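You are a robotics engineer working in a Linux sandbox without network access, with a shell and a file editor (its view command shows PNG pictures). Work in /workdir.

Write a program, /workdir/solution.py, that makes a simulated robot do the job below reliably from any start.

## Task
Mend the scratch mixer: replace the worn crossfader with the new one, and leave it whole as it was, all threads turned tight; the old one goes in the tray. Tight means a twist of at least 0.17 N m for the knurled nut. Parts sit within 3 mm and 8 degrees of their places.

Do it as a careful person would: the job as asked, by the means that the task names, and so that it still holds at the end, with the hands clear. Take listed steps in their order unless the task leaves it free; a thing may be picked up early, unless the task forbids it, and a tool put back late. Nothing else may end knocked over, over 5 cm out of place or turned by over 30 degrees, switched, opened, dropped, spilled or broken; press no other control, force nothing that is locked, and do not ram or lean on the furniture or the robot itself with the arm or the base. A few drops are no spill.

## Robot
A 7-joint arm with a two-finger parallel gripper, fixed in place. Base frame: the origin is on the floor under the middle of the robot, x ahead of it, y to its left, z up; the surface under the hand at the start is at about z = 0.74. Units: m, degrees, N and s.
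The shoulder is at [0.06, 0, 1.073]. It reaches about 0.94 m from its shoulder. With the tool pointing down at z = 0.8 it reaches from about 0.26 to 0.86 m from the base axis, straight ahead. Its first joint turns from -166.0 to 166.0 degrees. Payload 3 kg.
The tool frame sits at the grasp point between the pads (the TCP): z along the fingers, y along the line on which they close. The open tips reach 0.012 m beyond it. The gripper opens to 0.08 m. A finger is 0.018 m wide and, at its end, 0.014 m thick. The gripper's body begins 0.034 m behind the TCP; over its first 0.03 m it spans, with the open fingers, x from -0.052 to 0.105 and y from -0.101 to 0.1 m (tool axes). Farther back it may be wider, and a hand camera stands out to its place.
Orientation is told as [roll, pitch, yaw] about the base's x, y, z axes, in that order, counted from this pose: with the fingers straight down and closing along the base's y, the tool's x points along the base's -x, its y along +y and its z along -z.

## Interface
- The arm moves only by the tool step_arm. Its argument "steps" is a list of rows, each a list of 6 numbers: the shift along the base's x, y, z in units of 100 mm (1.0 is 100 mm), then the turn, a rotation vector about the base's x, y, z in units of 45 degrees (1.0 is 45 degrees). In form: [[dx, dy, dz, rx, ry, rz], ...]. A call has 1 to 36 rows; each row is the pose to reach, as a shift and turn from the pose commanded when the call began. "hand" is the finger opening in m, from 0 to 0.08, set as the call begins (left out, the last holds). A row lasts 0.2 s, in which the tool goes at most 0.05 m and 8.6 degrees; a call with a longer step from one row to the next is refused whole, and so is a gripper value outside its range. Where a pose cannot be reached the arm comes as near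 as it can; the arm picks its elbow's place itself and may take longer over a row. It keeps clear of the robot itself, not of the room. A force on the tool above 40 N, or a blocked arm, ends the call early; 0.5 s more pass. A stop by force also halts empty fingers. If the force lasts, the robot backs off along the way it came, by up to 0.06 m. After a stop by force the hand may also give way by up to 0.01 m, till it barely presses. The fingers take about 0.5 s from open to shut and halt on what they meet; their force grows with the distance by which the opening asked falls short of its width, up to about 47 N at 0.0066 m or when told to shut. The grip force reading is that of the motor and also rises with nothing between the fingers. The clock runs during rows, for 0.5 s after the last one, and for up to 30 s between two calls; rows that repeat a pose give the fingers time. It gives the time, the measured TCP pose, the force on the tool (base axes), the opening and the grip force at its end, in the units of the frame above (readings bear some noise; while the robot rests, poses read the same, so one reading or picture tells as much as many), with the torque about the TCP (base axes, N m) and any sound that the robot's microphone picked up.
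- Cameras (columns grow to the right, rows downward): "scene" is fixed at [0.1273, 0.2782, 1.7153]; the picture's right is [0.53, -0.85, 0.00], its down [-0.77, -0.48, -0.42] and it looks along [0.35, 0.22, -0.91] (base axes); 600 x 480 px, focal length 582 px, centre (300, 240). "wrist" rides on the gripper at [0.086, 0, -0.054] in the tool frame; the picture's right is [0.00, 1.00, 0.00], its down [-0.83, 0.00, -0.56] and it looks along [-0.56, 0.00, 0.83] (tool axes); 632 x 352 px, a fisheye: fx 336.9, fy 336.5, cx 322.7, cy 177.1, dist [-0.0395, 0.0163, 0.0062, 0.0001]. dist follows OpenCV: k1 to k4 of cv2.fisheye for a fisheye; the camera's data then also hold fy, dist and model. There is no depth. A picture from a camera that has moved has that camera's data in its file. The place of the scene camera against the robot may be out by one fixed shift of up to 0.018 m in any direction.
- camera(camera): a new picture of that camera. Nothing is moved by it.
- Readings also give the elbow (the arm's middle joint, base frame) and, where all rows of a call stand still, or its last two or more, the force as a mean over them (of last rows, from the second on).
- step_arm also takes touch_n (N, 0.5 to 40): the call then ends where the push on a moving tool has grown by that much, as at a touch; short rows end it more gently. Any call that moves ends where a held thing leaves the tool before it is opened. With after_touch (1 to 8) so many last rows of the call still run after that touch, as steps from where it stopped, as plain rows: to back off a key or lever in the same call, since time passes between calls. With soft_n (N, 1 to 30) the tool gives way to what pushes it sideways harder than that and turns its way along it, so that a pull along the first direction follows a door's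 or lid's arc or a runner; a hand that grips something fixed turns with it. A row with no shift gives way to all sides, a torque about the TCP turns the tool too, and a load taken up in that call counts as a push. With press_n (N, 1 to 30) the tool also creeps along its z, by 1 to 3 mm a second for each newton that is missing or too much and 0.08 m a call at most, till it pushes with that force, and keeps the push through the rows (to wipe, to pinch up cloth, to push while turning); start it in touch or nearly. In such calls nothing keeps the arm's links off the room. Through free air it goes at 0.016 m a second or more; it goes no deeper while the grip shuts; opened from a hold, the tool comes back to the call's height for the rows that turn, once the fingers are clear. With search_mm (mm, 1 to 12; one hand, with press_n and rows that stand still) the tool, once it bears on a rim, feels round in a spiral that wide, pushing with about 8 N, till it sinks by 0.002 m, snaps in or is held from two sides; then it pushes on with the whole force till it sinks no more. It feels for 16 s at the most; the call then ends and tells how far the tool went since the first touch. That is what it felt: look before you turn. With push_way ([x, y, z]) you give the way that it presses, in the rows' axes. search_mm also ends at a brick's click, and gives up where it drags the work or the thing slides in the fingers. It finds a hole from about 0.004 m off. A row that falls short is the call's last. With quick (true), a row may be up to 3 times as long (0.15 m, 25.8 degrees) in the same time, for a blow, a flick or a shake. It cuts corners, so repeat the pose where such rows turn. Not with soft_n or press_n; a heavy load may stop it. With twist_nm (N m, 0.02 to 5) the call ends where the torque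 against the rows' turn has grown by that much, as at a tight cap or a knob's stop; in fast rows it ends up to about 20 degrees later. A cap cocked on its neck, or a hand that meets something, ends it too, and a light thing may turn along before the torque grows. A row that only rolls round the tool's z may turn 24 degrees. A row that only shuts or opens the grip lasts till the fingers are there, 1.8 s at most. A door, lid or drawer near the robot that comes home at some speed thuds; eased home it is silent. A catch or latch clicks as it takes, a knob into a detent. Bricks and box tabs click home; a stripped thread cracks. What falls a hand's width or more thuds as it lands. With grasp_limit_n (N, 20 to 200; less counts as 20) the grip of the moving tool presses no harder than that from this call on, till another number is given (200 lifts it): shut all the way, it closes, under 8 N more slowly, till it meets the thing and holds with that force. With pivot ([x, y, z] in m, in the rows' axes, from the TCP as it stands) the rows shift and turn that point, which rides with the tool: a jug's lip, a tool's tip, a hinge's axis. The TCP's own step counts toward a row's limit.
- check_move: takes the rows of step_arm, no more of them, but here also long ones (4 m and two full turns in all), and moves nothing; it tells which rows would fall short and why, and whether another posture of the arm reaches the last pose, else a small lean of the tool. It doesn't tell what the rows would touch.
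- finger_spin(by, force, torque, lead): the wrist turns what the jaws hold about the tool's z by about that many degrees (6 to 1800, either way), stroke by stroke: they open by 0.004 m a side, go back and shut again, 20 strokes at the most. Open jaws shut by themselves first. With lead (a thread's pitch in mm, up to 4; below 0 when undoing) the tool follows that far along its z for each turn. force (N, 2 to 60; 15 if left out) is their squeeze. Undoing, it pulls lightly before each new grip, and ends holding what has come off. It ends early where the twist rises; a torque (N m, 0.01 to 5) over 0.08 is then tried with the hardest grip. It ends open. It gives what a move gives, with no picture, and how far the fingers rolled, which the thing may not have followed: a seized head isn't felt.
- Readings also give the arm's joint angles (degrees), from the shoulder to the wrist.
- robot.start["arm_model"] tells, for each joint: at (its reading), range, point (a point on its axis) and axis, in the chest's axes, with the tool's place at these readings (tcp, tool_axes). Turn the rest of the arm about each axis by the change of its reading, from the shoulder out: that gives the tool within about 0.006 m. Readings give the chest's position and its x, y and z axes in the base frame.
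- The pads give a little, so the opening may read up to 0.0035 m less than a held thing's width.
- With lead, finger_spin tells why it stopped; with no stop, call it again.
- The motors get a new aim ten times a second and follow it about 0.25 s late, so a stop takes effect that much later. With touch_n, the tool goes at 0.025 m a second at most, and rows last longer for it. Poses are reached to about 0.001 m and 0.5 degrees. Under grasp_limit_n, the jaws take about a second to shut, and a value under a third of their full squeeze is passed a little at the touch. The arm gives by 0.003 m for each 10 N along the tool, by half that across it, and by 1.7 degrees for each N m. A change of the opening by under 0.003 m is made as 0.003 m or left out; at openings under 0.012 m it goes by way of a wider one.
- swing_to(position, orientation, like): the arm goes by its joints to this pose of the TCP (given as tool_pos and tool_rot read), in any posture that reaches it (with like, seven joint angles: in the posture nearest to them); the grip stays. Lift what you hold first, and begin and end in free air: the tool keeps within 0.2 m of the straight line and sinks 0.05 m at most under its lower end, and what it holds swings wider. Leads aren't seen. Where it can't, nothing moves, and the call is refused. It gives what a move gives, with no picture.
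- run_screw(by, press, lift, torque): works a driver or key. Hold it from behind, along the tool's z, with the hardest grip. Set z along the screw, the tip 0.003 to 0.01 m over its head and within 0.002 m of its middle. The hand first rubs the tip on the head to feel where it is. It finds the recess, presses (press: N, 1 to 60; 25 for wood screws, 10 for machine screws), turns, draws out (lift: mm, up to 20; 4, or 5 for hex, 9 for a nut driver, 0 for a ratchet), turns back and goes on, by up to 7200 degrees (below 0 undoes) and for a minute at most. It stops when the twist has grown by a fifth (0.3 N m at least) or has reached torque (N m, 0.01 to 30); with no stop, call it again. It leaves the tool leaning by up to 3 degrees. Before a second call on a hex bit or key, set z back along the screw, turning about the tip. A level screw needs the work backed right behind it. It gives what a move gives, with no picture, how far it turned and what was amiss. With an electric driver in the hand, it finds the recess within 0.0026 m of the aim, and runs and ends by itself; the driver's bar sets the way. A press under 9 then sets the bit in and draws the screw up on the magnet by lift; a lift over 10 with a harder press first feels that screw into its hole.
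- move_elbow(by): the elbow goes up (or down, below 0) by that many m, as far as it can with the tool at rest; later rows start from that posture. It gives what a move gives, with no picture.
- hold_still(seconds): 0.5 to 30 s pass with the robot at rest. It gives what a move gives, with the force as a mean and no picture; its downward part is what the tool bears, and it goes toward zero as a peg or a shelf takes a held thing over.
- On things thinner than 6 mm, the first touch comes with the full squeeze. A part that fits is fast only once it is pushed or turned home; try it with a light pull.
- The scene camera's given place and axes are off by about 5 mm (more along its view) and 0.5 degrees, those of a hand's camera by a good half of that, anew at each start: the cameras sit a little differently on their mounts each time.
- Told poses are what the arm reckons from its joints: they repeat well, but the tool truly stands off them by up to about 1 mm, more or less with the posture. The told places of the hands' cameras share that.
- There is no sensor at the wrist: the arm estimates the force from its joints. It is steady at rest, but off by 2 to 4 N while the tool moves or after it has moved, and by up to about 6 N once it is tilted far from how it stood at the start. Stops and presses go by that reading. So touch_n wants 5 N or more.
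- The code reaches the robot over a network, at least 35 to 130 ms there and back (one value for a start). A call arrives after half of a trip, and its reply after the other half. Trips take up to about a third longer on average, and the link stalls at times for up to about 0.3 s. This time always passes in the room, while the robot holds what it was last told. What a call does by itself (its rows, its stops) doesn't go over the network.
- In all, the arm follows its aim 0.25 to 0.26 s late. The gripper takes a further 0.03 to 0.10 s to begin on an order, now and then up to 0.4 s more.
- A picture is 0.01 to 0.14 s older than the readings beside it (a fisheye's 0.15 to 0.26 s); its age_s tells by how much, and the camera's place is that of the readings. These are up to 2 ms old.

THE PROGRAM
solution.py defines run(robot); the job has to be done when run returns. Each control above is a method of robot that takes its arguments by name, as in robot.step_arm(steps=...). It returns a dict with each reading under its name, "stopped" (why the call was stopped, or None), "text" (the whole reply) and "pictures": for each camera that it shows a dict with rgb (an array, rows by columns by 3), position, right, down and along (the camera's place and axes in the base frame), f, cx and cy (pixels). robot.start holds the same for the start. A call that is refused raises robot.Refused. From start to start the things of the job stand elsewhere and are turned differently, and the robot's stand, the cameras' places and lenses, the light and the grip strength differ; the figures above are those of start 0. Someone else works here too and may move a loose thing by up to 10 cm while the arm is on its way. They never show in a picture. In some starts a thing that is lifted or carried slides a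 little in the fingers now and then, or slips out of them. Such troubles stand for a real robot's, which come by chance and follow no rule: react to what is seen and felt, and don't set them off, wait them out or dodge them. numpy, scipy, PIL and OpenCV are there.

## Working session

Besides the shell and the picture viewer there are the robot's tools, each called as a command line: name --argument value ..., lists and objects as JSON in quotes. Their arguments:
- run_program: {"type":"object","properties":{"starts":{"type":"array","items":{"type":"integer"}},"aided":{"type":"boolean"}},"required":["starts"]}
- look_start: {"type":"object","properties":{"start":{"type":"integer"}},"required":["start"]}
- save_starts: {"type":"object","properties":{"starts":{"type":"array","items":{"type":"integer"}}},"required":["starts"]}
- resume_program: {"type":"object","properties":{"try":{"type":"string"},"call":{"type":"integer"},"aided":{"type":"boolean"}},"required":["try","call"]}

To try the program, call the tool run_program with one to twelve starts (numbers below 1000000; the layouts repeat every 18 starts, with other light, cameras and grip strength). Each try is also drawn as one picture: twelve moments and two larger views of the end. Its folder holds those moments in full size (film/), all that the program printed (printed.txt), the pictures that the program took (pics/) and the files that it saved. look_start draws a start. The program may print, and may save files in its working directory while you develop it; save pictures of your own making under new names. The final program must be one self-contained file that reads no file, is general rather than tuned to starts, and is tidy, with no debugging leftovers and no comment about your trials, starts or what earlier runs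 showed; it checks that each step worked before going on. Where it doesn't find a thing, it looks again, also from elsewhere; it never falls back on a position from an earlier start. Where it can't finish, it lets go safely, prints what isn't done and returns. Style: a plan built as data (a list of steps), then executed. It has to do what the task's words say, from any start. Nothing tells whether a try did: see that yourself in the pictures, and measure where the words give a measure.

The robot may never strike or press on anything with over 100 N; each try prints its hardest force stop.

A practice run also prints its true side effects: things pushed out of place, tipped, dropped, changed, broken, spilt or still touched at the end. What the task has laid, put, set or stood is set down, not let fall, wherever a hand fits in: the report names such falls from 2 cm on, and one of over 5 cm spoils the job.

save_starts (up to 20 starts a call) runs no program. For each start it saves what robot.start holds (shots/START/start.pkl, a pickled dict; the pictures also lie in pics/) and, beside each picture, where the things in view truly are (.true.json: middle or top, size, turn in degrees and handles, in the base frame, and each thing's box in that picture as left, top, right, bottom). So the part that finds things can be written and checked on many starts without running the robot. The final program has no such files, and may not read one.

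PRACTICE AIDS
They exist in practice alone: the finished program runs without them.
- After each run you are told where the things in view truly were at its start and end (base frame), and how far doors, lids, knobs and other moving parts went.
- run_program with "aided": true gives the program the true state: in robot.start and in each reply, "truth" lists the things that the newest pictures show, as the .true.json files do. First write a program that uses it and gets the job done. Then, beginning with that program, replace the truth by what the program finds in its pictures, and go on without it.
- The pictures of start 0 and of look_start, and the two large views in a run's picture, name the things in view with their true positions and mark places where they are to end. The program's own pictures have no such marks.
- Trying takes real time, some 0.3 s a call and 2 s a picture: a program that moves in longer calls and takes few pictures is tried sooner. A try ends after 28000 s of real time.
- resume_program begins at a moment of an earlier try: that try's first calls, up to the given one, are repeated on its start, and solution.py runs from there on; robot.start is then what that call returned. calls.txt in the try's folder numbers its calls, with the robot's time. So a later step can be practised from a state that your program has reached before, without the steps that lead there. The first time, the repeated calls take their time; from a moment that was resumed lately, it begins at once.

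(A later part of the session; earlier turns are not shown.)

```bash
cd /workdir; cat src/d_bench.py src/e_arm.py src/f_parts.py
```

```text
# ------------------------------------------------------------------ room on the table

def underside(opening):
    """Points on the lower side of the fingers, the palm and the camera, in the tool frame."""
    points = [(x, side * (500 * opening + out + thick), z)
              for side in (-1, 1) for x in (-9, 0, 9) for thick in (0, 7, 14)
              for out, z in ((0, 12), (8, -8), (18, -24))]
    points += [(x, y, z) for y in np.linspace(-101, 101, 15)
               for x, z in ((-51, -44), (-34, -38), (-17, -34), (0, -34), (17, -34), (34, -38))]
    points += [(x, y, z) for y in np.linspace(-45, 45, 7)
               for x, z in ((50, -39), (66, -39), (82, -39), (94, -48), (105, -58))]
    return np.array(points) / 1000


WRIST = np.array([0.0, 0.0, -0.207])
UNDER_WRIST = np.vstack([np.c_[circle(width, sides=sides), np.full(sides, -0.085)]
                         for width, sides in ((0.08, 6), (0.16, 12), (0.24, 18))])


def carried(poses, points):
    """For each pose, where these points of its frame are."""
    return points @ poses[:, :3, :3].transpose(0, 2, 1) + poses[:, None, :3, 3]


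def hand_points(tools, opening):
    """For each tool pose, the low points of the hand and the wrist."""
    return np.concatenate([carried(tools, underside(opening)),
                           carried(tools, WRIST[None]) + UNDER_WRIST], axis=1)


class Bench:
    """The heights of what stands on the table, carved out of pictures from several sides."""

    CELL = 0.005
    SPAN = 0.75
    LEVELS = (0.0, 0.015, 0.03, 0.045, 0.06, 0.09, 0.13, 0.3)

    def __init__(self, views, centre):
        self.corner = np.asarray(centre)[:2] - self.SPAN
        count = int(2 * self.SPAN / self.CELL)
        places = self.corner + self.CELL * np.moveaxis(np.indices((count, count)), 0, -1)
        open_air = []
        for level in self.LEVELS[:-1]:
            points = np.dstack([places, np.full((count, count), TABLE_Z + level)])
            fringe = np.ones((1, 1) if level else (7, 7))
            seen = [view.sample(cv2.erode(view.match("table"), fringe), view.project(points), 0.0)
                    for view in views]
            open_air.append(np.max(seen, 0) > 0.7)
        self.heights = np.array(self.LEVELS)[np.argmax(open_air + [np.ones_like(open_air[0])], 0)]
        for index in (1, 2):
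            filled = ndimage.binary_opening(~open_air[index], iterations=2)
            self.heights = np.maximum(self.heights, filled * self.LEVELS[index])
        patches, _ = ndimage.label(ndimage.binary_opening(open_air[0], iterations=2))
        top = places[patches == 1 + np.bincount(patches[patches > 0] - 1, minlength=1).argmax()]
        self.table = self.patch(top)
        self.heights[self.patch(np.vstack([top, circle(0.3)])) & ~self.table] = 0

    def cells(self, points):
        cells = np.round((np.asarray(points)[..., :2] - self.corner) / self.CELL)
        return np.int32(np.clip(cells, 0, len(self.heights) - 1))

    def patch(self, points):
        """The cells within the convex outline of the points."""
        mask = np.zeros(self.heights.shape, np.uint8)
        if len(points):
            cv2.fillConvexPoly(mask, cv2.convexHull(self.cells(points)[:, ::-1].copy()), 1)
        return mask > 0

    def places(self):
        """A grid of places on the table, and how far each is from its edge."""
        cells = np.argwhere(self.table[::4, ::4]) * 4
        margins = self.CELL * ndimage.distance_transform_edt(self.table)
        return self.corner + self.CELL * cells, margins[tuple(cells.T)]

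    def block(self, points):
        self.heights = np.maximum(self.heights, 0.03 * self.patch(points))

    def forget(self, shape):
        """Take a thing out of the map, to be put in from its drawing wherever it is."""
        self.heights[ndimage.binary_dilation(self.patch(shape.corners), iterations=3)] = 0

    def with_things(self, shapes):
        heights = self.heights.copy()
        for shape in shapes:
            for corners in shape.solids():
                heights = np.maximum(heights, self.patch(corners) * (corners[:, 2].max() - TABLE_Z))
        return heights

    def crowding(self, heights, points):
        """For each row of points, how much they are in or close to something."""
        rows, columns = np.moveaxis(self.cells(points), -1, 0)
        cost = 0.0
        for margin, weight in ((0, 30.0), (2, 5.0), (5, 1.0)):
            near = ndimage.maximum_filter(heights, 2 * margin + 1)[rows, columns]
            depth = np.clip(TABLE_Z + near + 0.004 - points[..., 2], 0, 0.015) * (near > 0)
            cost = cost + weight * depth.sum(-1)
        return cost



# ------------------------------------------------------------------ moving

DOWN = turn(y=180)
MIDDLE_YAW = 45  # the middle of the last joint's range, counted from the outward direction
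CRUISE_Z = TABLE_Z + 0.125
TOUCH = 7


class Setback(Exception):
    """Something did not work out; the step may work when it is begun afresh."""


def tool_at(place, yaw, lean=0.0):
    """A tool pose. A lean above 0 turns the camera upward, one below 0 toward the table."""
    return shift(*place) @ turn(z=yaw) @ DOWN @ turn(y=lean)


def wind_of(tool):
    """How far the last joint is from the middle of its range."""
    return wrap(bearing(tool[..., :3, 1]) - 90 - bearing(place_of(tool)) - MIDDLE_YAW)


def yaw_of(tool):
    """The tool's yaw as the last joint reaches it, not wrapped."""
    return bearing(place_of(tool)) + MIDDLE_YAW + wind_of(tool)


def path(start, goal, step, swing):
    """Poses from start to goal, at most step and swing apart."""
    first, change = yaw_of(start), yaw_of(goal) - yaw_of(start)
    tilted = turn(z=-first) @ start
    tilt = turn_between(tilted, turn(z=-first - change) @ goal)
    way = place_of(goal) - place_of(start)
    count = max(np.linalg.norm(way) / step, (abs(change) + np.linalg.norm(tilt)) / swing)
    poses = []
    for part in np.linspace(0, 1, int(count) + 2)[1:]:
        poses.append(turn(z=first + part * change) @ turn(*(part * tilt)) @ tilted)
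        poses[-1][:3, 3] = place_of(start) + part * way
    return poses


def rows_for(start, poses):
    rows, before = [], np.zeros(3)
    for pose in poses:
        rotation = turn_between(start, pose)
        if np.linalg.norm(rotation - before) > 180:
            rotation -= 360 * unit(rotation)
        rows.append(np.r_[10 * (place_of(pose) - place_of(start)), rotation / 45].tolist())
        before = rotation
    return rows


class Arm:
    """The robot's controls in terms of tool poses. The aim is the pose last commanded."""

    def __init__(self, robot):
        self.robot = robot
        self.shoulder = np.add(robot.start["chest position"], robot.start["arm_model"]["point"][1])
        self.load = None
        self.note(robot.start)

    def note(self, reply, aim=None):
        """Take in the readings, and notice if the load has gone."""
        roll, pitch, yaw = reply["tool_rot"]
        self.pose = shift(*reply["tool_pos"]) @ turn(z=yaw) @ turn(y=pitch) @ turn(x=roll) @ DOWN
        self.gap, self.text = reply["finger_gap"], reply["text"]
        arrived = not reply["stopped"] and "out of reach" not in self.text
        self.aim = aim if arrived and aim is not None else self.pose
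        if self.load and self.gap < self.load.grip.width - 0.004:
            raise Setback(f"the {self.unload().name} slipped out of the fingers")
        return arrived

    def unload(self):
        part, self.load = self.load, None
        part.pose = self.pose @ part.hold
        return part

    def follow(self, poses, **options):
        """Go through the poses; tells whether nothing cut the move short."""
        for first in range(0, len(poses), 36):
            batch = poses[first:first + 36]
            reply = self.robot.step_arm(steps=rows_for(self.aim, batch), **options)
            if not self.note(reply, batch[-1]):
                return False
        return True

    def route(self, goal, step, swing):
        """The way to a pose over everything low, with a halt at each corner."""
        stops = [self.aim, at_least(self.aim, CRUISE_Z), at_least(goal, CRUISE_Z), goal]
        if apart(place_of(self.aim), place_of(goal)) < 0.015 \
                and np.linalg.norm(turn_between(self.aim, goal)) < 15:
            stops = [self.aim, goal]
        poses = []
        for start, end in zip(stops, stops[1:]):
            if not np.allclose(start, end):
                poses += path(start, end, step, swing) + [end]
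        return poses or [goal]

    def can_reach(self, goal):
        rows = rows_for(self.aim, self.route(goal, 0.15, 40))
        return "fall short" not in self.robot.check_move(steps=rows)["text"]

    def travel(self, goal, **options):
        step, swing = (0.03, 12) if self.load else (0.055, 18)
        if not self.follow(self.route(goal, step, swing), quick=True, **options):
            raise Setback("the arm did not get where it was sent")
        error = np.r_[place_of(self.pose) - place_of(goal), turn_between(goal, self.pose)]
        self.aim = nudged(goal, error / 2)

    def feel(self, goal, touch=TOUCH):
        """Go straight and slowly to a pose; tells whether something was met on the way."""
        start = self.aim
        if self.follow(path(start, goal, 0.003, 5), touch_n=touch):
            return False
        if "on the row's line" in self.text:
            way = unit(place_of(goal) - place_of(start))
            self.aim = shift(*way * (way @ (place_of(self.pose) - place_of(start)))) @ start
        return True

    def rise(self, by):
        goal = raised(self.aim, by)
        return self.follow(path(self.aim, goal, 0.015, 5) + [goal])

    def press(self, force, **options):
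        rows = rows_for(self.aim, [self.aim] * 5)
        self.note(self.robot.step_arm(steps=rows, press_n=force, push_way=[0, 0, -1], **options))

    def fingers(self, opening, force=200):
        self.follow([self.aim], hand=opening, grasp_limit_n=force)

    def roll(self, wind, opening, rise=0.0):
        """Set the fingers, then roll the tool to a wind."""
        goal = raised(spun(self.aim, wind - wind_of(self.aim)), rise)
        poses = [self.aim] + path(self.aim, goal, 0.01, 23.5)
        self.follow(poses, hand=opening, grasp_limit_n=200, quick=True)

    def takes_twist(self, torque):
        """Turn what is between the fingers slowly clockwise; tells whether it resists so much."""
        self.fingers(0)
        return not self.follow(path(self.aim, spun(self.aim, -45), 0.01, 3), twist_nm=torque)

    def picture(self, camera):
        return self.robot.camera(camera=camera)["pictures"][camera]


# ------------------------------------------------------------------ the things of the job

UPRIGHT, LEANING, ON_SIDE, ON_TOP = np.eye(4), turn(x=47), turn(x=90), turn(x=180)
ON_BROAD_SIDE = ON_SIDE @ turn(z=90)
HALF_TURN, FULL_TURN = range(0, 180, 20), range(0, 360, 20)
MIXER_TOP, COVER_TOP, TRAY_FLOOR, NUT_HEIGHT = 0.055, 0.073, 0.004, 0.015

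# A grip: the tool's pose in the part's frame, the part's width, the opening before, the force,
# and the tilt in which the part is put down with it.
Grip = namedtuple("Grip", "frame width opening force down")
# A rest: a tilt, the turns in which it looks unlike, the grips from above that move the part,
# and the leaning grip that tips it toward standing upright.
Rest = namedtuple("Rest", "tilt yaws grips tipping")
# A fit: the part's pose on the mixer, how far above that it first meets it, and its push.
Fit = namedtuple("Fit", "seat entry push")


def grip_on(down, y, z, yaw, width, lean=0, force=40):
    """A grip, given in millimetres from the origin of the part as it is put down."""
    frame = inverse(down) @ tool_at((0, y / 1000, z / 1000), yaw, lean)
    return Grip(frame, width / 1000, min(width / 1000 + 0.021, 0.08), force, down)


def both_ways(down, y, z, yaw, width):
    return [grip_on(down, y, z, yaw + half, width) for half in (0, 180)]


def fader_rests():
    tipping = grip_on(UPRIGHT, 6, 11, -90, 73.5, lean=-38)
    across = [grip._replace(opening=0.04) for grip in both_ways(ON_SIDE, -7, 15, 0, 13.5)]
    return [Rest(UPRIGHT, HALF_TURN, [grip_on(UPRIGHT, 0, 14, 180, 21.5, force=45)], None),
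            Rest(LEANING, FULL_TURN, both_ways(LEANING, -5, 9, 90, 73.5), tipping),
            Rest(ON_SIDE, FULL_TURN, across + both_ways(ON_SIDE, -7, 8, 90, 73.5), tipping)]


def nut_rests():
    return [Rest(UPRIGHT, [0], [grip_on(UPRIGHT, 0, 16, 180, 24)], None),
            Rest(LEANING, FULL_TURN, both_ways(LEANING, -7, 11, 90, 24),
                 grip_on(UPRIGHT, 0, 16, -90, 24, lean=-15)),
            Rest(ON_SIDE, FULL_TURN, both_ways(ON_SIDE, -10, 3, 90, 24),
                 grip_on(UPRIGHT, 6.5, 17.5, -90, 24, lean=-34)),
            Rest(ON_TOP, [0], both_ways(ON_TOP, 0, 0, 90, 24),
                 grip_on(ON_SIDE, 3.5, 5.5, -90, 24, lean=-34))]


def cap_rests():
    return [Rest(UPRIGHT, HALF_TURN, [grip_on(UPRIGHT, 0, 14, 90, 14.7, force=35)], None),
            Rest(ON_SIDE, FULL_TURN, both_ways(ON_SIDE, -6, 5, 90, 14.7),
                 grip_on(UPRIGHT, 6.5, 17.5, -90, 14.7, lean=-34)),
            Rest(ON_BROAD_SIDE, FULL_TURN, both_ways(ON_BROAD_SIDE, -8, 7, 90, 23.5),
                 grip_on(turn(z=90), 11, 17.5, -90, 23.5, lean=-34))]


class Part:
    """A thing, the ways in which it can rest (upright first), and what is known of it.

    It is seated on the mixer, or held (hold is its pose in the tool frame), or loose at pose.
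    A close look has to score more than sure to count as a sight of it.
    """

    def __init__(self, name, shape, colour, rests, fit=None, seated=True, sure=0.47):
        self.name, self.shape, self.colour, self.rests = name, shape, colour, rests
        self.fit, self.seated, self.sure = fit, seated, sure
        self.top_grip = rests[0].grips[0] if fit else None
        self.pose = self.hold = self.grip = None

    def placed(self):
        return self.shape.at(self.pose)

    def is_nut(self):
        return self.name.endswith("nut")

    def rest_like(self, pose):
        return max(self.rests, key=lambda rest: rest.tilt[2, :3] @ pose[2, :3])

    def upright(self):
        return self.pose[2, 2] > 0.9

    def held_well(self):
        """Tells whether it sits in the fingers as it has to for going onto the mixer."""
        slide = self.hold @ self.top_grip.frame
        return (self.grip is self.top_grip and np.linalg.norm(place_of(slide)) < 0.006
                and angle_between(slide[:3, 2], UP) < 8)


def make_parts():
    fader_fit = Fit(shift(z=MIXER_TOP), 0.010, 26)
    parts = [
        Part("cap", draw_cap(), "grey", cap_rests(), Fit(shift(z=0.075), 0.010, 15)),
        Part("cover", draw_cover(), "red",
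             [Rest(UPRIGHT, HALF_TURN, [grip_on(UPRIGHT, 0, 15, 180, 39.5)], None)],
             Fit(shift(z=MIXER_TOP), 0.028, 8)),
        Part("worn fader", draw_fader("rust", "any"), "rust", fader_rests(), fader_fit, sure=0.38),
        Part("new fader", draw_fader("steel", "board"), "grey", fader_rests(), fader_fit, False),
        Part("tray", draw_tray(), "yellow", [Rest(UPRIGHT, HALF_TURN, [], None)], None, False, 0.3),
    ]
    parts += [Part(f"{side} nut", draw_nut(), "grey", nut_rests(),
                   Fit(shift(x, 0, COVER_TOP), 0.010, 6))
              for side, x in (("left", -0.051), ("right", 0.051))]
    return {part.name: part for part in parts}
```

```bash
cd /workdir; cat src/g_shop.py src/h_hand.py
```

```text
# ------------------------------------------------------------------ knowing where things are

# Tool places and yaws in the mixer's frame from which the hand camera's mounting is worked out.
CLOSE_UPS = [((0.07, -0.02, 0.15), 45), ((0.0, 0.0, 0.125), 90),
             ((-0.07, -0.02, 0.15), 135), ((0.0, 0.0, 0.13), 180)]
NEAREST, FARTHEST = 0.3, 0.95  # the distances from the robot between which things are sought


def overview(azimuth, from_behind=False):
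    radius, yaw = (0.6, azimuth + 140) if from_behind else (0.39, azimuth)
    return tool_at(radius * heading(azimuth) + (TABLE_Z + 0.35) * UP, yaw)


class Workshop:
    """The arm, the mixer, the parts and the room around them."""

    def __init__(self, robot):
        self.arm = Arm(robot)
        self.parts = make_parts()
        self.trim = np.eye(4)
        self.mixer = self.bench = self.snag = None

    def look(self, tool=None, wide_open=False, **options):
        """A view from the hand camera, from this pose if one is given."""
        if wide_open and not self.arm.load:
            options["hand"] = 0.08
        if tool is not None:
            self.arm.travel(tool, **options)
        view = View(self.arm.picture("wrist"), self.trim,
                    draw_fingers(self.arm.gap).at(self.arm.pose))
        part = self.arm.load
        if part is None:
            return view
        self.see_hold(part, view)
        return view.behind(part.shape.at(self.arm.pose @ part.hold))

    def see_hold(self, part, view):
        """Note how a part now sits in the fingers; tells whether it is seen there."""
        tool = self.arm.pose

        def fitted(x, z, pitch, leeway=1.0):
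            return edge_fit([view], part.shape, tool @ shift(x, 0, z) @ turn(y=pitch) @ part.hold,
                            leeway * np.array([0.004, 0.0007, 0.004, 1, 6, 1]), axes=tool[:3, :3])

        best = max((fitted(0, z, 0) for z in (0, 0.004)), key=support_of)
        if support_of(best) < 0.6:
            best = max((fitted(x, z, pitch) for x in (-0.006, 0, 0.006) for z in (-0.004, 0.003, 0.01)
                        for pitch in (-15, 0, 15)), key=support_of)
        seen, support = inverse(tool) @ best[0], support_of(best)
        moved = np.linalg.norm(place_of(seen) - place_of(part.hold)) > 0.0015 \
            or np.linalg.norm(turn_between(part.hold, seen)) > 3
        if moved and support > max(0.5, support_of(fitted(0, 0, 0, 0.03)) + 0.04):
            part.hold = seen
        return support > 0.5

    def assembly(self, without=None):
        return Shape.join(draw_mixer(), *[part.shape.at(part.fit.seat) for part in
                                          self.parts.values() if part.seated and part is not without])

    def loose(self, without=None):
        return [part for part in self.parts.values() if part.pose is not None
                and not part.seated and part not in (without, self.arm.load)]

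    def seat_of(self, part):
        return self.mixer @ part.fit.seat

    def find_mixer(self):
        """Pick the mixer out in a wide view, and make sure of it from above."""
        shape, ahead = self.assembly(), bearing(place_of(self.arm.pose))
        for side in (None, 0, 40, -40, 80, -80):
            view = View(self.arm.picture("scene")) if side is None \
                else self.look(overview(ahead + side))
            found = hunt(view, shape, [(UPRIGHT, range(0, 360, 15))], "black", "table",
                         TABLE_Z, 0.4 * heading(ahead), 0.7)
            score, pose = max(found, key=score_of, default=(0, None))
            if score > 0.4:
                view = self.look(pose @ tool_at((0, -0.04, 0.25), 90))
                score, pose = recognise(view, shape, [pose], "table", 0.04)
                if score > 0.4:
                    self.mixer = pose
                    return view
        raise Setback("the mixer is not to be found")

    def track_mixer(self, view):
        pose, support, _ = edge_fit([view], self.assembly(), self.mixer, (0.003, 0.003, 0, 0, 0, 1))
        if support < 0.45:
            self.find_mixer()
            raise Setback("the mixer was not where it had been")
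        self.mixer = pose

    def calibrate(self, views):
        views = views + [self.look(self.mixer @ tool_at(*close_up)) for close_up in CLOSE_UPS]
        mixer, support, trim = edge_fit(views, self.assembly(), self.mixer, FLAT,
                                        (8, 6, 4, 3, 2, 1, 0.7, 0.7), trim=np.eye(4))
        if support < 0.55:
            raise Setback("the views of the mixer do not agree")
        self.mixer, self.trim = mixer, trim
        return views

    def map_bench(self, views=()):
        """Map what stands on the table; the things of the job are kept apart from the map."""
        ahead = bearing(place_of(self.mixer))
        wide = [self.look(overview(ahead + side)) for side in (25, -10, -45)]
        wide += [self.look(overview(ahead + side, True)) for side in (-45, -20, 10)]
        self.bench = Bench(wide + list(views), 0.4 * heading(ahead))
        for shape in self.things():
            self.bench.forget(shape)
        return wide

    def things(self, without=None):
        return [self.assembly(without).at(self.mixer)] + [part.placed() for part in self.loose(without)]

    def surfaces(self, part):
        """The colour, the level and the outline of what a part may rest on, the topmost first."""
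        cover, tray = self.parts["cover"], self.parts["tray"]
        found = [("black", MIXER_TOP, draw_mixer().at(self.mixer))]
        if cover.seated:
            found.insert(0, ("red", COVER_TOP, cover.shape.at(self.seat_of(cover))))
        if tray.pose is not None and part is not tray:
            found.append(("yellow", TRAY_FLOOR, tray.placed()))
        return [(colour, TABLE_Z + level, self.bench.patch(shape.corners))
                for colour, level, shape in found] + [("table", TABLE_Z, self.bench.table)]

    def surface_under(self, part, pose):
        cell = tuple(self.bench.cells(apply(pose, part.shape.middle())))
        return next(((ground, level) for ground, level, cells in self.surfaces(part) if cells[cell]),
                    ("none", TABLE_Z))

    def sightings(self, part, view, near, reach):
        """The poses in which a view may show the part, the likeliest first."""
        alike = [other for other in self.loose(part) if other.colour == part.colour]
        alike = [place_of(other.pose) for other in alike] \
            + [place_of(self.seat_of(other)) for other in self.parts.values() if other.seated]
        found = [(score, pose) for ground, level, _ in self.surfaces(part)
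                 for score, pose in hunt(view, part.shape, part.rests, part.colour, ground, level,
                                         near, reach)
                 if score > 0.65 * part.sure and self.surface_under(part, pose)[0] == ground
                 and all(apart(place_of(pose), place) > 0.012 for place in alike)]
        return sorted(found, key=score_of, reverse=True)

    def shows(self, view, part, pose):
        """Tells whether the part is at about this pose, and notes just where it is."""
        ground, _ = self.surface_under(part, pose)
        if ground == "none":
            return False
        score, pose = recognise(view, part.shape, [pose], ground, 0.015)
        if score <= part.sure:
            return False
        if part.pose is not None and pose[2, 2] > 0.9 and pose[:3, 0] @ part.pose[:3, 0] < 0:
            pose = spun(pose, 180)
        part.pose = pose
        return True

    def look_at(self, place, level, sides=(0, 45, -45, 90, -90, 135)):
        """A view of a place from the handiest pose at this level."""
        outward, back = heading(bearing(place)), 0.45 * (level - CRUISE_Z)
        tools = [tool_at([*(place - back * heading(yaw) + out * outward)[:2], level], yaw)
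                 for out in (0, -0.06, 0.04, -0.12) for yaw in bearing(place) + np.array(sides)]
        costs = self.awkwardness(tools, 0.08) + 0.01 * np.arange(len(tools))
        return self.look(tools[self.first_in_reach(tools, costs)], wide_open=True)

    def confirm(self, part, pose):
        """Look closely for a part at a pose or right beside it."""
        place = apply(pose, part.shape.middle())
        if not NEAREST < apart(place, (0, 0)) < FARTHEST:
            return False
        view = self.look_at(place, CRUISE_Z)
        return self.shows(view, part, pose) or any(
            self.shows(view, part, other) for _, other in self.sightings(part, view, place, 0.05))

    def searches(self, part):
        """Wider and wider views, each with the place and the reach of a search in it."""
        if part.pose is not None:
            near = place_of(part.pose)
            for sides in (0, 30, -30), (90, 120, -90):
                yield self.look_at(near, TABLE_Z + 0.2, sides), near, 0.2
        for azimuth in bearing(place_of(self.mixer)) + np.array([-10, 25, -45, -75, 55]):
            yield self.look(overview(azimuth), wide_open=True), 0.6 * heading(azimuth), 0.4

    def locate(self, part):
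        """Find a loose part: where it was, then around there, then all over the bench."""
        if part.pose is not None:
            near_seat = part.fit and apart(place_of(part.pose), place_of(self.seat_of(part))) < 0.03
            if near_seat and self.on_seat(part) or self.confirm(part, part.pose):
                return
        tried = []
        for search in self.searches(part):
            for _, pose in self.sightings(part, *search)[:2]:
                if all(apart(place_of(pose), place) > 0.02 for place in tried):
                    tried.append(place_of(pose))
                    if self.confirm(part, pose):
                        return
        raise Setback(f"the {part.name} is not to be found")

    def over_seat(self, part):
        """Look at the mixer from above a part's seat, and note where it stands now."""
        tool = at_least(raised(self.seat_of(part) @ part.top_grip.frame, 0.04), CRUISE_Z)
        view = self.look(tool, wide_open=True)
        self.track_mixer(view)
        return view

    def standoff(self, part, view):
        """How far a part stands above its seat; a lot if it is not seen there."""
        seat = self.seat_of(part)
        view = view.behind(self.assembly(part).at(self.mixer))
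        tries = [edge_fit([view], part.shape, raised(seat, height), (5e-4, 5e-4, 0.004, 0, 0, 0))
                 for height in np.arange(0, part.fit.entry + 0.002, 0.004)]
        pose, support, _ = max(tries, key=support_of)
        return pose[2, 3] - seat[2, 3] if support > 0.5 else np.inf

    def on_seat(self, part):
        """See whether a part is on its seat, home or not."""
        height = self.standoff(part, self.over_seat(part))
        part.seated = height < 0.04
        if part.seated or part.pose is None:
            part.pose = raised(self.seat_of(part), height if 0.002 < height < 0.04 else 0)
        return part.seated

    def note_snag(self):
        """Fingers that are stopped twice at one place have found something that the map lacks."""
        place = place_of(self.arm.pose)
        if self.snag is not None and apart(self.snag, place) < 0.01:
            points = apply(self.arm.pose, underside(self.arm.gap))
            self.bench.block(points[points[:, 2] < TABLE_Z + 0.03])
        self.snag = place

    def awkwardness(self, tools, opening, without=None, more=np.zeros((0, 3))):
        """For each tool pose, a cost for crowding and strain; more points may ride along."""
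        tools = np.asarray(tools)
        heights = self.bench.with_things(self.things(without))
        points = np.concatenate([hand_points(tools, opening), carried(tools, more)], axis=1)
        stretch = np.linalg.norm(carried(tools, WRIST[None])[:, 0] - self.arm.shoulder, axis=1)
        wind = abs(wind_of(tools))
        leaning_along = abs((tools[:, :2, 2] * unit(tools[:, :2, 3])).sum(1))
        return (self.bench.crowding(heights, points) + 40 * np.maximum(stretch - 0.77, 0)
                + np.maximum(wind - 135, 0) / 30 + wind / 2000 + 0.5 * leaning_along ** 2)

    def first_in_reach(self, tools, costs, limit=np.inf):
        """Which of the tool poses in reach costs least; None if none keeps to a given limit."""
        for index in np.argsort(costs)[:25]:
            if costs[index] < limit and self.arm.can_reach(tools[index]):
                return index
        if limit == np.inf:
            raise Setback("no pose is in reach")
        return None


# ------------------------------------------------------------------ handling

HOVER = 0.055
ROOMY = 0.8  # the awkwardness up to which a pose is good enough
ON_NUT = shift(z=NUT_HEIGHT)


def grasp(shop, part, grip):
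    """Come down on a part and shut the fingers on it."""
    arm, tool = shop.arm, part.pose @ grip.frame
    arm.travel(raised(tool, 0.035), hand=grip.opening)
    if arm.feel(tool) and arm.pose[2, 3] > tool[2, 3] + 0.002:
        shop.note_snag()
        raise Setback(f"the fingers met something on their way to the {part.name}")
    arm.fingers(0, grip.force)
    if abs(arm.gap - grip.width) > 0.003:
        raise Setback(f"the fingers missed the {part.name}")
    x, _, z = place_of(inverse(arm.pose) @ tool)
    part.grip, part.hold = grip, shift(x, 0, z) @ inverse(grip.frame)


def let_go(shop):
    part = shop.arm.unload()
    shop.arm.fingers(part.grip.opening)


def take(shop, part, grips, limit=np.inf):
    """Lift a loose part with the handiest of the grips; tells whether one was handy enough."""
    arm = shop.arm
    spins = range(0, 360, 30 if part.is_nut() else 180) if abs(part.pose[2, 2]) > 0.9 else [0]
    choices = [(spin, grip) for spin in spins for grip in grips]
    tools = [part.pose @ turn(z=spin) @ grip.frame for spin, grip in choices]
    costs = [shop.awkwardness([tool], grip.opening, part)[0] + 3 * grip.width
             + (spin == 180 and not part.is_nut()) * 3 for tool, (spin, grip) in zip(tools, choices)]
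    index = shop.first_in_reach(tools, costs, limit)
    if index is None:
        return False
    spin, grip = choices[index]
    part.pose = part.pose @ turn(z=spin)
    view = shop.look(raised(tools[index], HOVER), hand=grip.opening)
    if not shop.shows(view, part, part.pose):
        raise Setback(f"the {part.name} is no longer where it was")
    grasp(shop, part, grip)
    if not shop.see_hold(part, shop.look()):
        raise Setback(f"the {part.name} is not rightly between the fingers")
    arm.load = part
    arm.rise(HOVER)
    return True


def apron(part, pose):
    """Points on the table under and closely around a part."""
    corners = part.shape.at(pose).corners
    middle = corners.mean(0)
    outward = unit((corners - middle) * [1, 1, 0])
    hull = cv2.convexHull(np.float32((corners + 0.015 * outward)[:, :2].copy()))[:, 0]
    grid = middle[:2] + 0.012 * (np.argwhere(np.ones((17, 17))) - 8)
    grid = grid[[cv2.pointPolygonTest(hull, tuple(point), False) >= 0 for point in grid]]
    return np.c_[grid, np.full(len(grid), TABLE_Z)]


def free_spot(shop, later=None):
    """The handiest pose for the load on the table; later is a grip that has to have room there."""
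    part = shop.arm.load
    tilts = [(part.grip.down, range(0, 360, 15))]
    rests = np.array(resting_poses(part.shape, tilts, (0, 0), TABLE_Z))
    around = apply(part.hold @ inverse(rests[0]), apron(part, rests[0]))
    places, margins = shop.bench.places()
    radii, way = apart(places, (0, 0)), apart(places, place_of(shop.mixer))
    costs = 0.7 * way + 25 * np.maximum(0.07 + np.abs(part.shape.corners).max() - margins, 0)
    usable = (radii > 0.4) & (radii < 0.76) & (way < 0.6) & (costs < 1.5)
    poses = np.array([shift(*place) @ rests for place in places[usable]]).reshape(-1, 4, 4)
    tools = poses @ inverse(part.hold)
    costs = np.repeat(costs[usable], len(rests))
    costs += shop.awkwardness(tools, part.grip.opening, more=around)
    if later is not None:
        tools = poses @ later.frame
        costs += shop.awkwardness(tools, later.opening)
    return poses[shop.first_in_reach(tools, costs)]


def spot_on_nut(shop):
    """The best loose nut as a stand for the fader in the hand, and the fader's pose on it."""
    part, choices, costs = shop.arm.load, [], []
    for nut in shop.loose():
        if nut.is_nut() and nut.upright():
            poses = np.array([shift(*place_of(nut.pose)) @ turn(z=yaw) @ ON_NUT
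                              for yaw in range(0, 360, 10)])
            choices += [(nut, pose) for pose in poses]
            costs += list(shop.awkwardness(poses @ inverse(part.hold), part.grip.opening, nut)
                          + np.maximum(abs(wind_of(poses @ part.top_grip.frame)) - 135, 0) / 30)
    return choices[shop.first_in_reach([pose @ inverse(part.hold) for _, pose in choices], costs)]


def spot_in_tray(shop):
    """The load's pose in the tray; for a far tray the hand leans outward."""
    part, tray = shop.arm.load, shop.parts["tray"]
    sideways = heading(bearing(place_of(tray.pose)) + 90)
    choices = [(x, y, lean, yaw) for x in (-0.02, -0.01, 0, 0.01, 0.02) for y in (-0.015, 0, 0.015)
               for lean in (0, 6, 12, 18) for yaw in range(0, 360, 15)]
    tools = np.array([shift(*apply(tray.pose, (x, y, 0))) @ turn(*-lean * sideways)
                      @ tool_at((0, 0, 0), yaw) for x, y, lean, yaw in choices])
    tips = underside(part.grip.opening)
    points = carried(tools, np.vstack([part.shape.at(part.hold).corners, tips[tips[:, 2] > -0.01]]))
    tools[:, 2, 3] += TABLE_Z + TRAY_FLOOR - points[..., 2].min(1)
    extent = abs(apply(inverse(tray.pose), points)[..., :2]).max(1)
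    costs = (shop.awkwardness(tools, part.grip.opening, tray) + np.abs(choices) @ [4, 6, 0.03, 0]
             + 200 * np.maximum(extent - [0.055, 0.040], 0).sum(1))
    return tools[shop.first_in_reach(tools, costs)] @ part.hold


def set_down(shop, pose, on_table=True):
    """Lower the load till it bears, let go and draw back."""
    arm, part = shop.arm, shop.arm.load
    view = shop.look(raised(pose @ inverse(part.hold), HOVER))
    ground = apron(part, pose)
    covered = (view.sample(view.match("table"), view.project(ground)[None]) < 0.15).mean()
    if covered < 0.15 or not on_table:
        tool = pose @ inverse(part.hold)
        arm.travel(raised(tool, 0.025))
        arm.feel(raised(tool, -0.009))
    height = (arm.pose @ part.hold)[2, 3] - pose[2, 3]
    if height > 0.006 and on_table:
        shop.bench.block(ground)
    if not -0.004 < height <= 0.006:
        raise Setback(f"the {part.name} does not come to rest where it is meant to")
    let_go(shop)
    part.pose = raised(part.pose, -height)
    arm.rise(HOVER)


def park(shop):
    """Put the load by, with room for what comes next, and see how it stands there.

    The new fader would topple on its pins, so a nut serves as its stand.
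    """
    part, fader = shop.arm.load, shop.parts["new fader"]
    if part is fader and part.grip.down is UPRIGHT:
        shop.locate(spot_on_nut(shop)[0])
        set_down(shop, spot_on_nut(shop)[1], on_table=False)
    else:
        later = part.rest_like(part.grip.down).tipping or part.top_grip
        if part.is_nut() and later is part.top_grip and not (fader.seated or fader.upright()):
            later = fader.rests[-1].tipping
            later = later._replace(frame=ON_NUT @ turn(z=-90) @ later.frame)
        set_down(shop, free_spot(shop, later))
    if not shop.shows(shop.look(), part, part.pose):
        shop.locate(part)
```

```bash
cd /workdir; cat src/i_job.py; cat dev/hook.py dev/inject.py dev/lg.sh dev/t.py
```

```text
# ------------------------------------------------------------------ work on the mixer

STROKE = 125  # a stroke of the wrist goes this far to either side of its middle
STROKES = 10  # enough for the length of a stud's thread
PITCH = 0.0008
NUT_FREE, NUT_LIGHT, NUT_FIRM = 0.033, 0.022, 0.016  # openings of the fingers
TIGHT = 0.3  # N m; well over what the task asks, as the arm's sense of twist is rough


def twirl(arm, way, squeeze, strokes, lowest=0.0):
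    """Turn the nut between the fingers stroke by stroke: way 1 undoes it, way -1 does it up."""
    for _ in range(strokes):
        arm.roll(-way * STROKE, NUT_FREE)
        arm.roll(way * STROKE, squeeze, max(way * PITCH * STROKE / 180, lowest - arm.aim[2, 3]))
    arm.roll(0, NUT_FREE)


def unseat(shop, part):
    """Take a part off the mixer."""
    arm = shop.arm
    if not shop.on_seat(part):
        raise Setback(f"the {part.name} is not on its seat")
    grasp(shop, part, part.top_grip)
    if part.is_nut():
        twirl(arm, 1, NUT_FIRM, STROKES)
        arm.fingers(0, part.grip.force)
    start = arm.aim
    arm.load, part.seated = part, False
    if arm.feel(raised(start, part.fit.entry + 0.008), part.fit.push + 5):
        arm.follow([start])
        let_go(shop)
        part.seated = True
        raise Setback(f"the {part.name} is still held fast")
    arm.rise(0.02)


def insert(shop, part):
    """Bring the load down on its seat, feel it in and push it home."""
    arm = shop.arm
    shop.over_seat(part)
    if not part.held_well():
        raise Setback(f"the {part.name} has slid in the fingers")
    tool = shop.seat_of(part) @ inverse(part.hold)
    thread = 0.005 if part.is_nut() else 0.0

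    def height():
        return arm.pose[2, 3] - tool[2, 3] - thread

    arm.travel(raised(tool, part.fit.entry + 0.008))
    arm.feel(raised(tool, -0.005))
    if height() > 0.002:
        arm.press(part.fit.push, search_mm=3)
    if height() > 0.003:
        raise Setback(f"the {part.name} does not go onto its seat")
    if not part.is_nut():
        arm.press(part.fit.push)


def run_down(shop, nut):
    """Spin the nut in the fingers down its thread with a light grip."""
    arm, lowest = shop.arm, (shop.seat_of(nut) @ nut.top_grip.frame)[2, 3]
    arm.roll(-STROKE, NUT_LIGHT)
    arm.unload()
    nut.seated = True
    twirl(arm, -1, NUT_LIGHT, STROKES - 1, lowest)


def tighten(shop, nut):
    """Turn a nut that is down with a firm grip, then feel that it takes the twist."""
    arm = shop.arm
    nut.pose = shop.seat_of(nut)
    grasp(shop, nut, nut.top_grip)
    for strokes in 3, 1, 1, 1:
        twirl(arm, -1, NUT_FIRM, strokes, arm.aim[2, 3])
        if arm.takes_twist(TIGHT):
            arm.fingers(nut.top_grip.opening)
            return
    raise Setback(f"the {nut.name} does not get tight")


def check_seat(shop, part):
    shop.arm.rise(0.03)
    if shop.standoff(part, shop.over_seat(part)) > 0.002:
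        view = shop.look(shop.mixer @ tool_at((0, 0, 0.13), 100))
        shop.track_mixer(view)
        if shop.standoff(part, view) > 0.002:
            raise Setback(f"the {part.name} is not home")


# ------------------------------------------------------------------ the steps of the job

def survey(shop):
    wide = shop.map_bench(shop.calibrate([shop.find_mixer()]))
    for part in shop.parts["tray"], shop.parts["new fader"]:
        found = [sighting for view in wide[:2]
                 for sighting in shop.sightings(part, view, place_of(shop.mixer), 0.45)]
        part.pose = max(found, key=score_of, default=(0, None))[1]
        shop.locate(part)
        shop.bench.forget(part.placed())


def pick_up(shop, part, tip=True):
    """Get a part into the hand from wherever it is; one that lies is tipped if there is room."""
    if shop.arm.load is part:
        return
    if not part.seated:
        shop.locate(part)
    if part.seated:
        unseat(shop, part)
        return
    rest = part.rest_like(part.pose)
    if not (tip and rest.tipping and take(shop, part, [rest.tipping], ROOMY + 0.2)):
        take(shop, part, rest.grips)


def set_aside(shop, part):
    for _ in range(4):
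        pick_up(shop, part)
        park(shop)
        if part.upright():
            return
    raise Setback(f"the {part.name} does not stay upright")


def scrap(shop, part):
    pick_up(shop, part, tip=False)
    shop.locate(shop.parts["tray"])
    set_down(shop, spot_in_tray(shop), on_table=False)
    shop.locate(part)
    if shop.surface_under(part, part.pose)[0] != "yellow":
        raise Setback(f"the {part.name} is not in the tray")


def fit(shop, part):
    pick_up(shop, part)
    if not part.held_well():
        set_aside(shop, part)
        pick_up(shop, part)
    insert(shop, part)
    if part.is_nut():
        run_down(shop, part)
        check_seat(shop, part)
        tighten(shop, part)
    else:
        let_go(shop)
        part.seated = True
    check_seat(shop, part)


def stand_clear(shop):
    shop.arm.travel(overview(bearing(place_of(shop.mixer))))


PLAN = [
    ("find the mixer, the tray and the new fader", survey),
    ("pull off the cap", set_aside, "cap"),
    ("undo the right nut", set_aside, "right nut"),
    ("stand the new fader up", set_aside, "new fader"),
    ("undo the left nut", set_aside, "left nut"),
    ("lift off the cover", set_aside, "cover"),
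    ("put the worn fader in the tray", scrap, "worn fader"),
    ("plug in the new fader", fit, "new fader"),
    ("put the cover back", fit, "cover"),
    ("do the left nut up tight", fit, "left nut"),
    ("do the right nut up tight", fit, "right nut"),
    ("push the cap on", fit, "cap"),
    ("take the hand away", stand_clear),
]
ATTEMPTS = 8


def withdraw(arm):
    """Get up from the work; fingers that carry nothing let go first."""
    if not arm.load and arm.gap < 0.077:
        arm.fingers(min(arm.gap + 0.016, 0.08))
    arm.rise(max(CRUISE_Z - arm.aim[2, 3], 0.005))


def attempt(shop, title, action, *names):
    """Carry out one step, beginning afresh after a setback; tells whether it is done."""
    for count in range(ATTEMPTS):
        try:
            if count:
                withdraw(shop.arm)
            action(shop, *[shop.parts[name] for name in names])
            return True
        except (Setback, shop.arm.robot.Refused) as trouble:
            print(f"{title}: {trouble}")
    return False


def give_up(shop):
    withdraw(shop.arm)
    if shop.arm.load:
        set_down(shop, free_spot(shop))
        withdraw(shop.arm)


def run(robot):
    shop = Workshop(robot)
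    for index, step in enumerate(PLAN):
        if not attempt(shop, *step):
            attempt(shop, "let go", give_up)
            print("Not done:", "; ".join(title for title, *_ in PLAN[index:]))
            return
    print("Done: the new fader is in, the mixer is whole and the worn fader is in the tray.")


# ---- dev hook
import pickle, time, traceback, sys
LOG = open('log.txt', 'w', buffering=1)
DEV = dict(n=0, truth=[], t=0, views=0)
def log(*a): print(f"[{DEV['n']:3d} {DEV['t']:6.1f}]", *a, file=LOG)
def _f(p): return 'None' if p is None else '(%.1f %.1f %.1f yaw %.1f tilt %.1f)' % (*(p[:3, 3] * 1000), bearing(p[:3, 0]), angle_between(p[:3, 2], UP))
TN = {'cap': 'fader cap', 'cover': 'fader cover', 'worn fader': 'worn crossfader', 'new fader': 'new crossfader', 'tray': 'scrap tray', 'left nut': 'knurled nut', 'right nut': 'knurled nut', 'mixer': 'scratch mixer'}
def _tr(name, near):
    c = [t for t in DEV['truth'] if t['name'] == TN[name]]
    if not c: return ''
    t = min(c, key=lambda t: np.linalg.norm(np.array(t.get('centre', t.get('top'))) - near))
    p = np.array(t.get('centre', t.get('top')))
    return 'TRUE d=%s yaw %s tilt %s' % (np.round((near - p) * 1000, 1).tolist(), t.get('yaw'), t.get('tilt'))
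def _mid(part, pose): return apply(pose, part.shape.middle())
class Spy:
    def __init__(s, r): s.r = r; s.start = r.start; s.Refused = r.Refused
    def __getattr__(s, name):
        def call(**kw):
            d = getattr(s.r, name)(**kw); DEV['n'] += 1; DEV['t'] = d.get('time_s', DEV['t'])
            if d.get('truth'): DEV['truth'] = d['truth']
            if name == 'camera': return d
            extra = [l for l in d['text'].split('\n') if not l.startswith(('chest', 'elbow', 'joint', 'time_s', 'tool_', 'contact_', 'moment', 'finger_gap', 'grip_force', 'every row', 'mean force'))]
            k = {a: b for a, b in kw.items() if a not in ('steps', 'quick', 'push_way', 'grasp_limit_n')}
            if name == 'check_move':
                if extra: log('   check', extra[0][:200])
            else: log('  ', name if name != 'step_arm' else f"x{len(kw['steps'])}", k or '', np.round(np.array(d['tool_pos']) * 1000, 1).tolist(), d['tool_rot'], 'F', d['contact_force'], 'gap %.1f' % (d['finger_gap'] * 1000), ' / '.join(x for x in extra if not x.startswith('stops so far')).replace('the force on the tool changed by as much as was asked; the commanded pose now lies on the row\'s line, as far along as the tool got', 'TOUCH')[:300])
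            return d
        return call
def _wrap(owner, name, after=None, before=None):
    orig = owner[name] if isinstance(owner, dict) else getattr(owner, name)
    def w(*a, **k):
        if before: before(*a, **k)
        r = orig(*a, **k)
        if after: after(r, *a, **k)
        return r
    if isinstance(owner, dict): owner[name] = w
    else: setattr(owner, name, w)
G = globals()
def _state(shop): return {k: v for k, v in vars(shop).items() if k not in ('arm', 'bench', 'parts')} | {'parts': {n: {k: getattr(p, k) for k in ('pose', 'hold', 'seated')} for n, p in shop.parts.items()}, 'load': shop.arm.load and shop.arm.load.name, 'tool': shop.arm.pose, 'gap': shop.arm.gap}
def _pic(r, arm, camera):
    DEV['views'] += 1
    pickle.dump(dict(pic=r, state=_state(DEV['shop']), truth=DEV['truth']), open('v%03d.pkl' % DEV['views'], 'wb'))
    log('   view', DEV['views'], camera)
_wrap(Arm, 'picture', _pic)
_wrap(Workshop, '__init__', lambda r, s, robot: DEV.update(shop=s))
_wrap(G, 'edge_fit', lambda r, *a, **k: DEV.setdefault('sup', []).append(round(r[1], 2)))
_wrap(G, 'recognise', lambda r, *a, **k: DEV.update(rec=r))
_mx = lambda s: _f(s.mixer) + ' ' + _tr('mixer', apply(s.mixer, (0, .076, .0415)))
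_wrap(Workshop, 'find_mixer', lambda r, s: log('found mixer %.2f' % DEV['rec'][0], _mx(s)))
_wrap(Workshop, 'track_mixer', lambda r, s, v: log('mixer', DEV['sup'][-1], _mx(s)))
_wrap(Workshop, 'calibrate', lambda r, s, v: log('calibrated', DEV['sup'][-1], _mx(s), np.round(s.trim[:3, 3] * 1000, 1), np.round(turn_between(np.eye(4), s.trim), 2)))
_wrap(Workshop, 'map_bench', lambda r, s, *a: pickle.dump(vars(s.bench), open('bench.pkl', 'wb')))
_wrap(Workshop, 'shows', lambda r, s, v, p, pose: log('shows', p.name, r, '%.2f' % DEV['rec'][0], _f(DEV['rec'][1]), DEV['rec'][1] is not None and _tr(p.name, _mid(p, DEV['rec'][1]))))
_wrap(Workshop, 'sightings', lambda r, s, p, *a: log('sightings', p.name, [('%.2f' % sc, _f(po)) for sc, po in r]))
_wrap(Workshop, 'standoff', lambda r, s, p, v: log('standoff', p.name, '%.1f' % (r * 1000), DEV['sup'][-3:], _tr(p.name, _mid(p, s.seat_of(p)))))
_wrap(Workshop, 'see_hold', lambda r, s, p, v: log('in hand', p.name, r, DEV['sup'][-3:], 'off', np.round((place_of(p.hold) - place_of(inverse(p.grip.frame))) * 1000, 1), np.round(turn_between(inverse(p.grip.frame), p.hold), 1), _tr(p.name, _mid(p, s.arm.pose @ p.hold))))
_wrap(Workshop, 'first_in_reach', lambda r, s, tools, costs, *a: log('none of cost %.2f' % min(costs)) if r is None else log('chose cost %.2f (best %.2f)' % (costs[r], min(costs)), _f(tools[r]), 'wind %.0f' % wind_of(tools[r])))
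_wrap(G, 'attempt', None, lambda shop, title, *a: log('=====', title))
_init = Setback.__init__
Setback.__init__ = lambda s, m: (log('!!!!! SETBACK', m), _init(s, m))[1]
_run = run
def run(robot):
    t0 = time.process_time()
    try: _run(Spy(robot))
    except Exception:
        log(traceback.format_exc()); print(traceback.format_exc()[-600:])
    print('t=%.0f calls=%d cpu=%.0f' % (DEV['t'], DEV['n'], time.process_time() - t0))

# ---- dev fault injection: open the fingers now and then while carrying
import os
SEED, RATE, MOST = 1, 0.09, 5
_follow = Arm.follow
def follow(arm, poses, **options):
    if 'rng' not in DEV: DEV.update(rng=np.random.default_rng(SEED + int(abs(arm.pose[:3, 3] @ [1e4, 1e6, 1e5]))), drops=0)
    rng = DEV['rng']
    if arm.load and len(poses) > 2 and 'hand' not in options and DEV['drops'] < MOST and rng.random() < RATE:
        k = int(rng.integers(1, len(poses) - 1)); DEV['drops'] += 1
        if not _follow(arm, poses[:k], **options): return False
        part = arm.load; log('>>>>> DROP', part.name, _f(arm.pose @ part.hold))
        o = {a: b for a, b in options.items() if a == 'quick'}
        _follow(arm, [poses[k]], hand=min(0.08, part.grip.width + 0.02), grasp_limit_n=200, **o)
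        arm.note(dict(tool_rot=LAST['tool_rot'], tool_pos=LAST['tool_pos'], finger_gap=0.0, text='', stopped='x'))
    return _follow(arm, poses, **options)
Arm.follow = follow
LAST = {}
_wrap(Arm, 'note', None, lambda a, reply, *r: LAST.update(reply))
_unload = Arm.unload
def unload(arm):
    if arm.gap == 0.0: arm.gap = 0.079
    return _unload(arm)
Arm.unload = unload
#!/bin/bash
# lg.sh run from-pattern count : filtered log
f=$(ls -d /workdir/runs/$1*)/log.txt
grep -v -E "view [0-9]+|x1[0-3] \{'hand': 0.0(33|16|21)\}" $f | sed -n "/$2/,\$p" | head -${3:-60} | cut -c1-${4:-230}
import sys,pickle,json,time,glob
sys.path.insert(0,'/workdir/dev')
for _f in sorted(glob.glob('/workdir/src/[a-y]_*.py')): exec(compile(open(_f).read(),_f,'exec'))
def L(run,tag): return pickle.load(open(f'/workdir/runs/{run}/{tag}.pkl','rb'))
def toolpose(d):
    T=np.eye(4); T[:3,:3]=d['R']; T[:3,3]=d['p']; return T
def mkview(d,trim=np.eye(4)): return View(d['pic'],trim,draw_fingers(d['gap']).at(toolpose(d)))
def tr(d,name): return [t for t in d['truth'] if t['name']==name]
def overlay(view,placed,sc=3,crop=True,pad=25,gain=None,screen=False):
    ch,n,st,s=edge_profiles(view,placed,6); uv=view.project(placed.points[ch])
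    rgb=view.rgb-2; lo=np.zeros(2,int); hi=view.size
    if crop and len(uv): lo=np.maximum(uv.min(0)-pad,0).astype(int); hi=np.minimum(uv.max(0)+pad,view.size).astype(int)
    im=rgb[lo[1]:hi[1],lo[0]:hi[0]]; im=im*(gain or 200/np.percentile(im,99))
    if screen: im=im.copy(); im[view.hidden()[lo[1]:hi[1],lo[0]:hi[0]]]+=[0,0,50]
    if sc>20: sc=sc/max(im.shape[:2])
    im=cv2.resize(im.clip(0,255).astype(np.uint8)[...,::-1],None,fx=sc,fy=sc,interpolation=cv2.INTER_CUBIC)
    if len(uv):
        p,w=edge_peaks(st,s); sup=(w*np.exp(-.5*(p/1.2)**2)).max(1)
        for q,k in zip(uv,sup): cv2.circle(im,tuple(np.int32(((q-lo+.5)*sc-.5)*16)),16,(0,int(255*k),int(255*(1-k))),-1,cv2.LINE_AA,4)
    return im
def sheet(ims,cols,out='/tmp/a.png',labels=None):
    h=max(i.shape[0] for i in ims);w=max(i.shape[1] for i in ims)
    ims=[cv2.copyMakeBorder(i,0,h-i.shape[0],0,w-i.shape[1],0) for i in ims]
    for i,l in zip(ims,labels or []): cv2.putText(i,l,(4,14),0,0.45,(0,255,255),1)
    while len(ims)%cols: ims.append(ims[0]*0)
    cv2.imwrite(out,np.vstack([np.hstack(ims[i:i+cols]) for i in range(0,len(ims),cols)]))
def whole(cap=True,nuts=True,cover=True):
    s=[draw_mixer(),draw_fader('rust','any').at(shift(z=.055))]
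    if cover: s.append(draw_cover().at(shift(z=.055)))
    if nuts: s+=[draw_nut().at(shift(x,0,.073)) for x in (-.051,.051)]
    if cap: s.append(draw_cap().at(shift(z=.075)))
    return Shape.join(*s)
def fmt(p): return '%.2f %.2f %.2f yaw %.2f tilt %.2f'%(*(p[:3,3]*1000),bearing(p[:3,0]),angle_between(p[:3,2],UP))
def fmtt(t): return str(np.round(t[:3,3]*1000,2))+str(np.round(turn_between(np.eye(4),t),2))

def lying(t):
    u=heading(t['yaw']-90); c=np.array(t['centre'])-0.010*u; c[2]=.751
    return shift(*c)@turn(z=t['yaw'])@turn(x=90)
def truth(s):
    T = {}
    for c in ['scene', 'wrist']:
        for t in json.load(open(f'/workdir/shots/{s}/pics/000_{c}.true.json'))['things']: T[t['name']] = t
    return T
def start(s): return pickle.load(open(f'/workdir/shots/{s}/start.pkl', 'rb'))
def err(p,q,per=360): return 'none' if p is None else '%.1f/%.1f'%(apart(p[:3,3],q[:3,3])*1000,wrap(bearing(p[:3,0])-bearing(q[:3,0]),per))

def V(run,n):
    d=pickle.load(open(glob.glob(f'/workdir/runs/{run}*/v{n:03d}.pkl')[0],'rb')); s=d['state']
    v=View(d['pic'],s['trim'],draw_fingers(s['gap']).at(s['tool'])) if 'dist' in d['pic'] and d['pic'].get('model')=='fisheye' else View(d['pic'])
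    v.d=d; v.s=s; return v
def shop_of(run,n):
    v=V(run,n); s=v.s; shop=Workshop.__new__(Workshop); shop.parts=make_parts(); shop.trim=s['trim']; shop.mixer=s['mixer']
    for k,p in s['parts'].items(): vars(shop.parts[k]).update(p)
    for p in shop.parts.values(): p.grip=p.top_grip
    class A: pass
    a=shop.arm=A(); a.load=s['load'] and shop.parts[s['load']]; a.pose=a.aim=s['tool']; a.gap=s['gap']; a.shoulder=np.array([.06,0,1.073]); a.can_reach=lambda t:True
    b=glob.glob(f'/workdir/runs/{run}*/bench.pkl')
    if b: shop.bench=Bench.__new__(Bench); vars(shop.bench).update(pickle.load(open(b[0],'rb')))
    return shop,v
def draw_map(shop,marks=(),sc=3):
    h=shop.bench.with_things(shop.things()); im=np.zeros(h.shape+(3,),np.uint8); im[shop.bench.table]=(60,90,60)
    im[h>0]=cv2.applyColorMap(np.uint8(np.clip(h/.1,0,1)*255),cv2.COLORMAP_JET)[h>0]
    im=cv2.resize(im,None,fx=sc,fy=sc,interpolation=cv2.INTER_NEAREST)
    for pts,col in marks:
        for p in pts: q=((p[:2]-shop.bench.corner)/shop.bench.CELL+.5)*sc; cv2.circle(im,(int(q[1]),int(q[0])),1,col,-1)
    a=shop.bench.cells(np.array([.15,-.45]))*sc; b=shop.bench.cells(np.array([1.0,.85]))*sc
    return im[a[0]:b[0],a[1]:b[1]][::-1,::-1].copy()
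```

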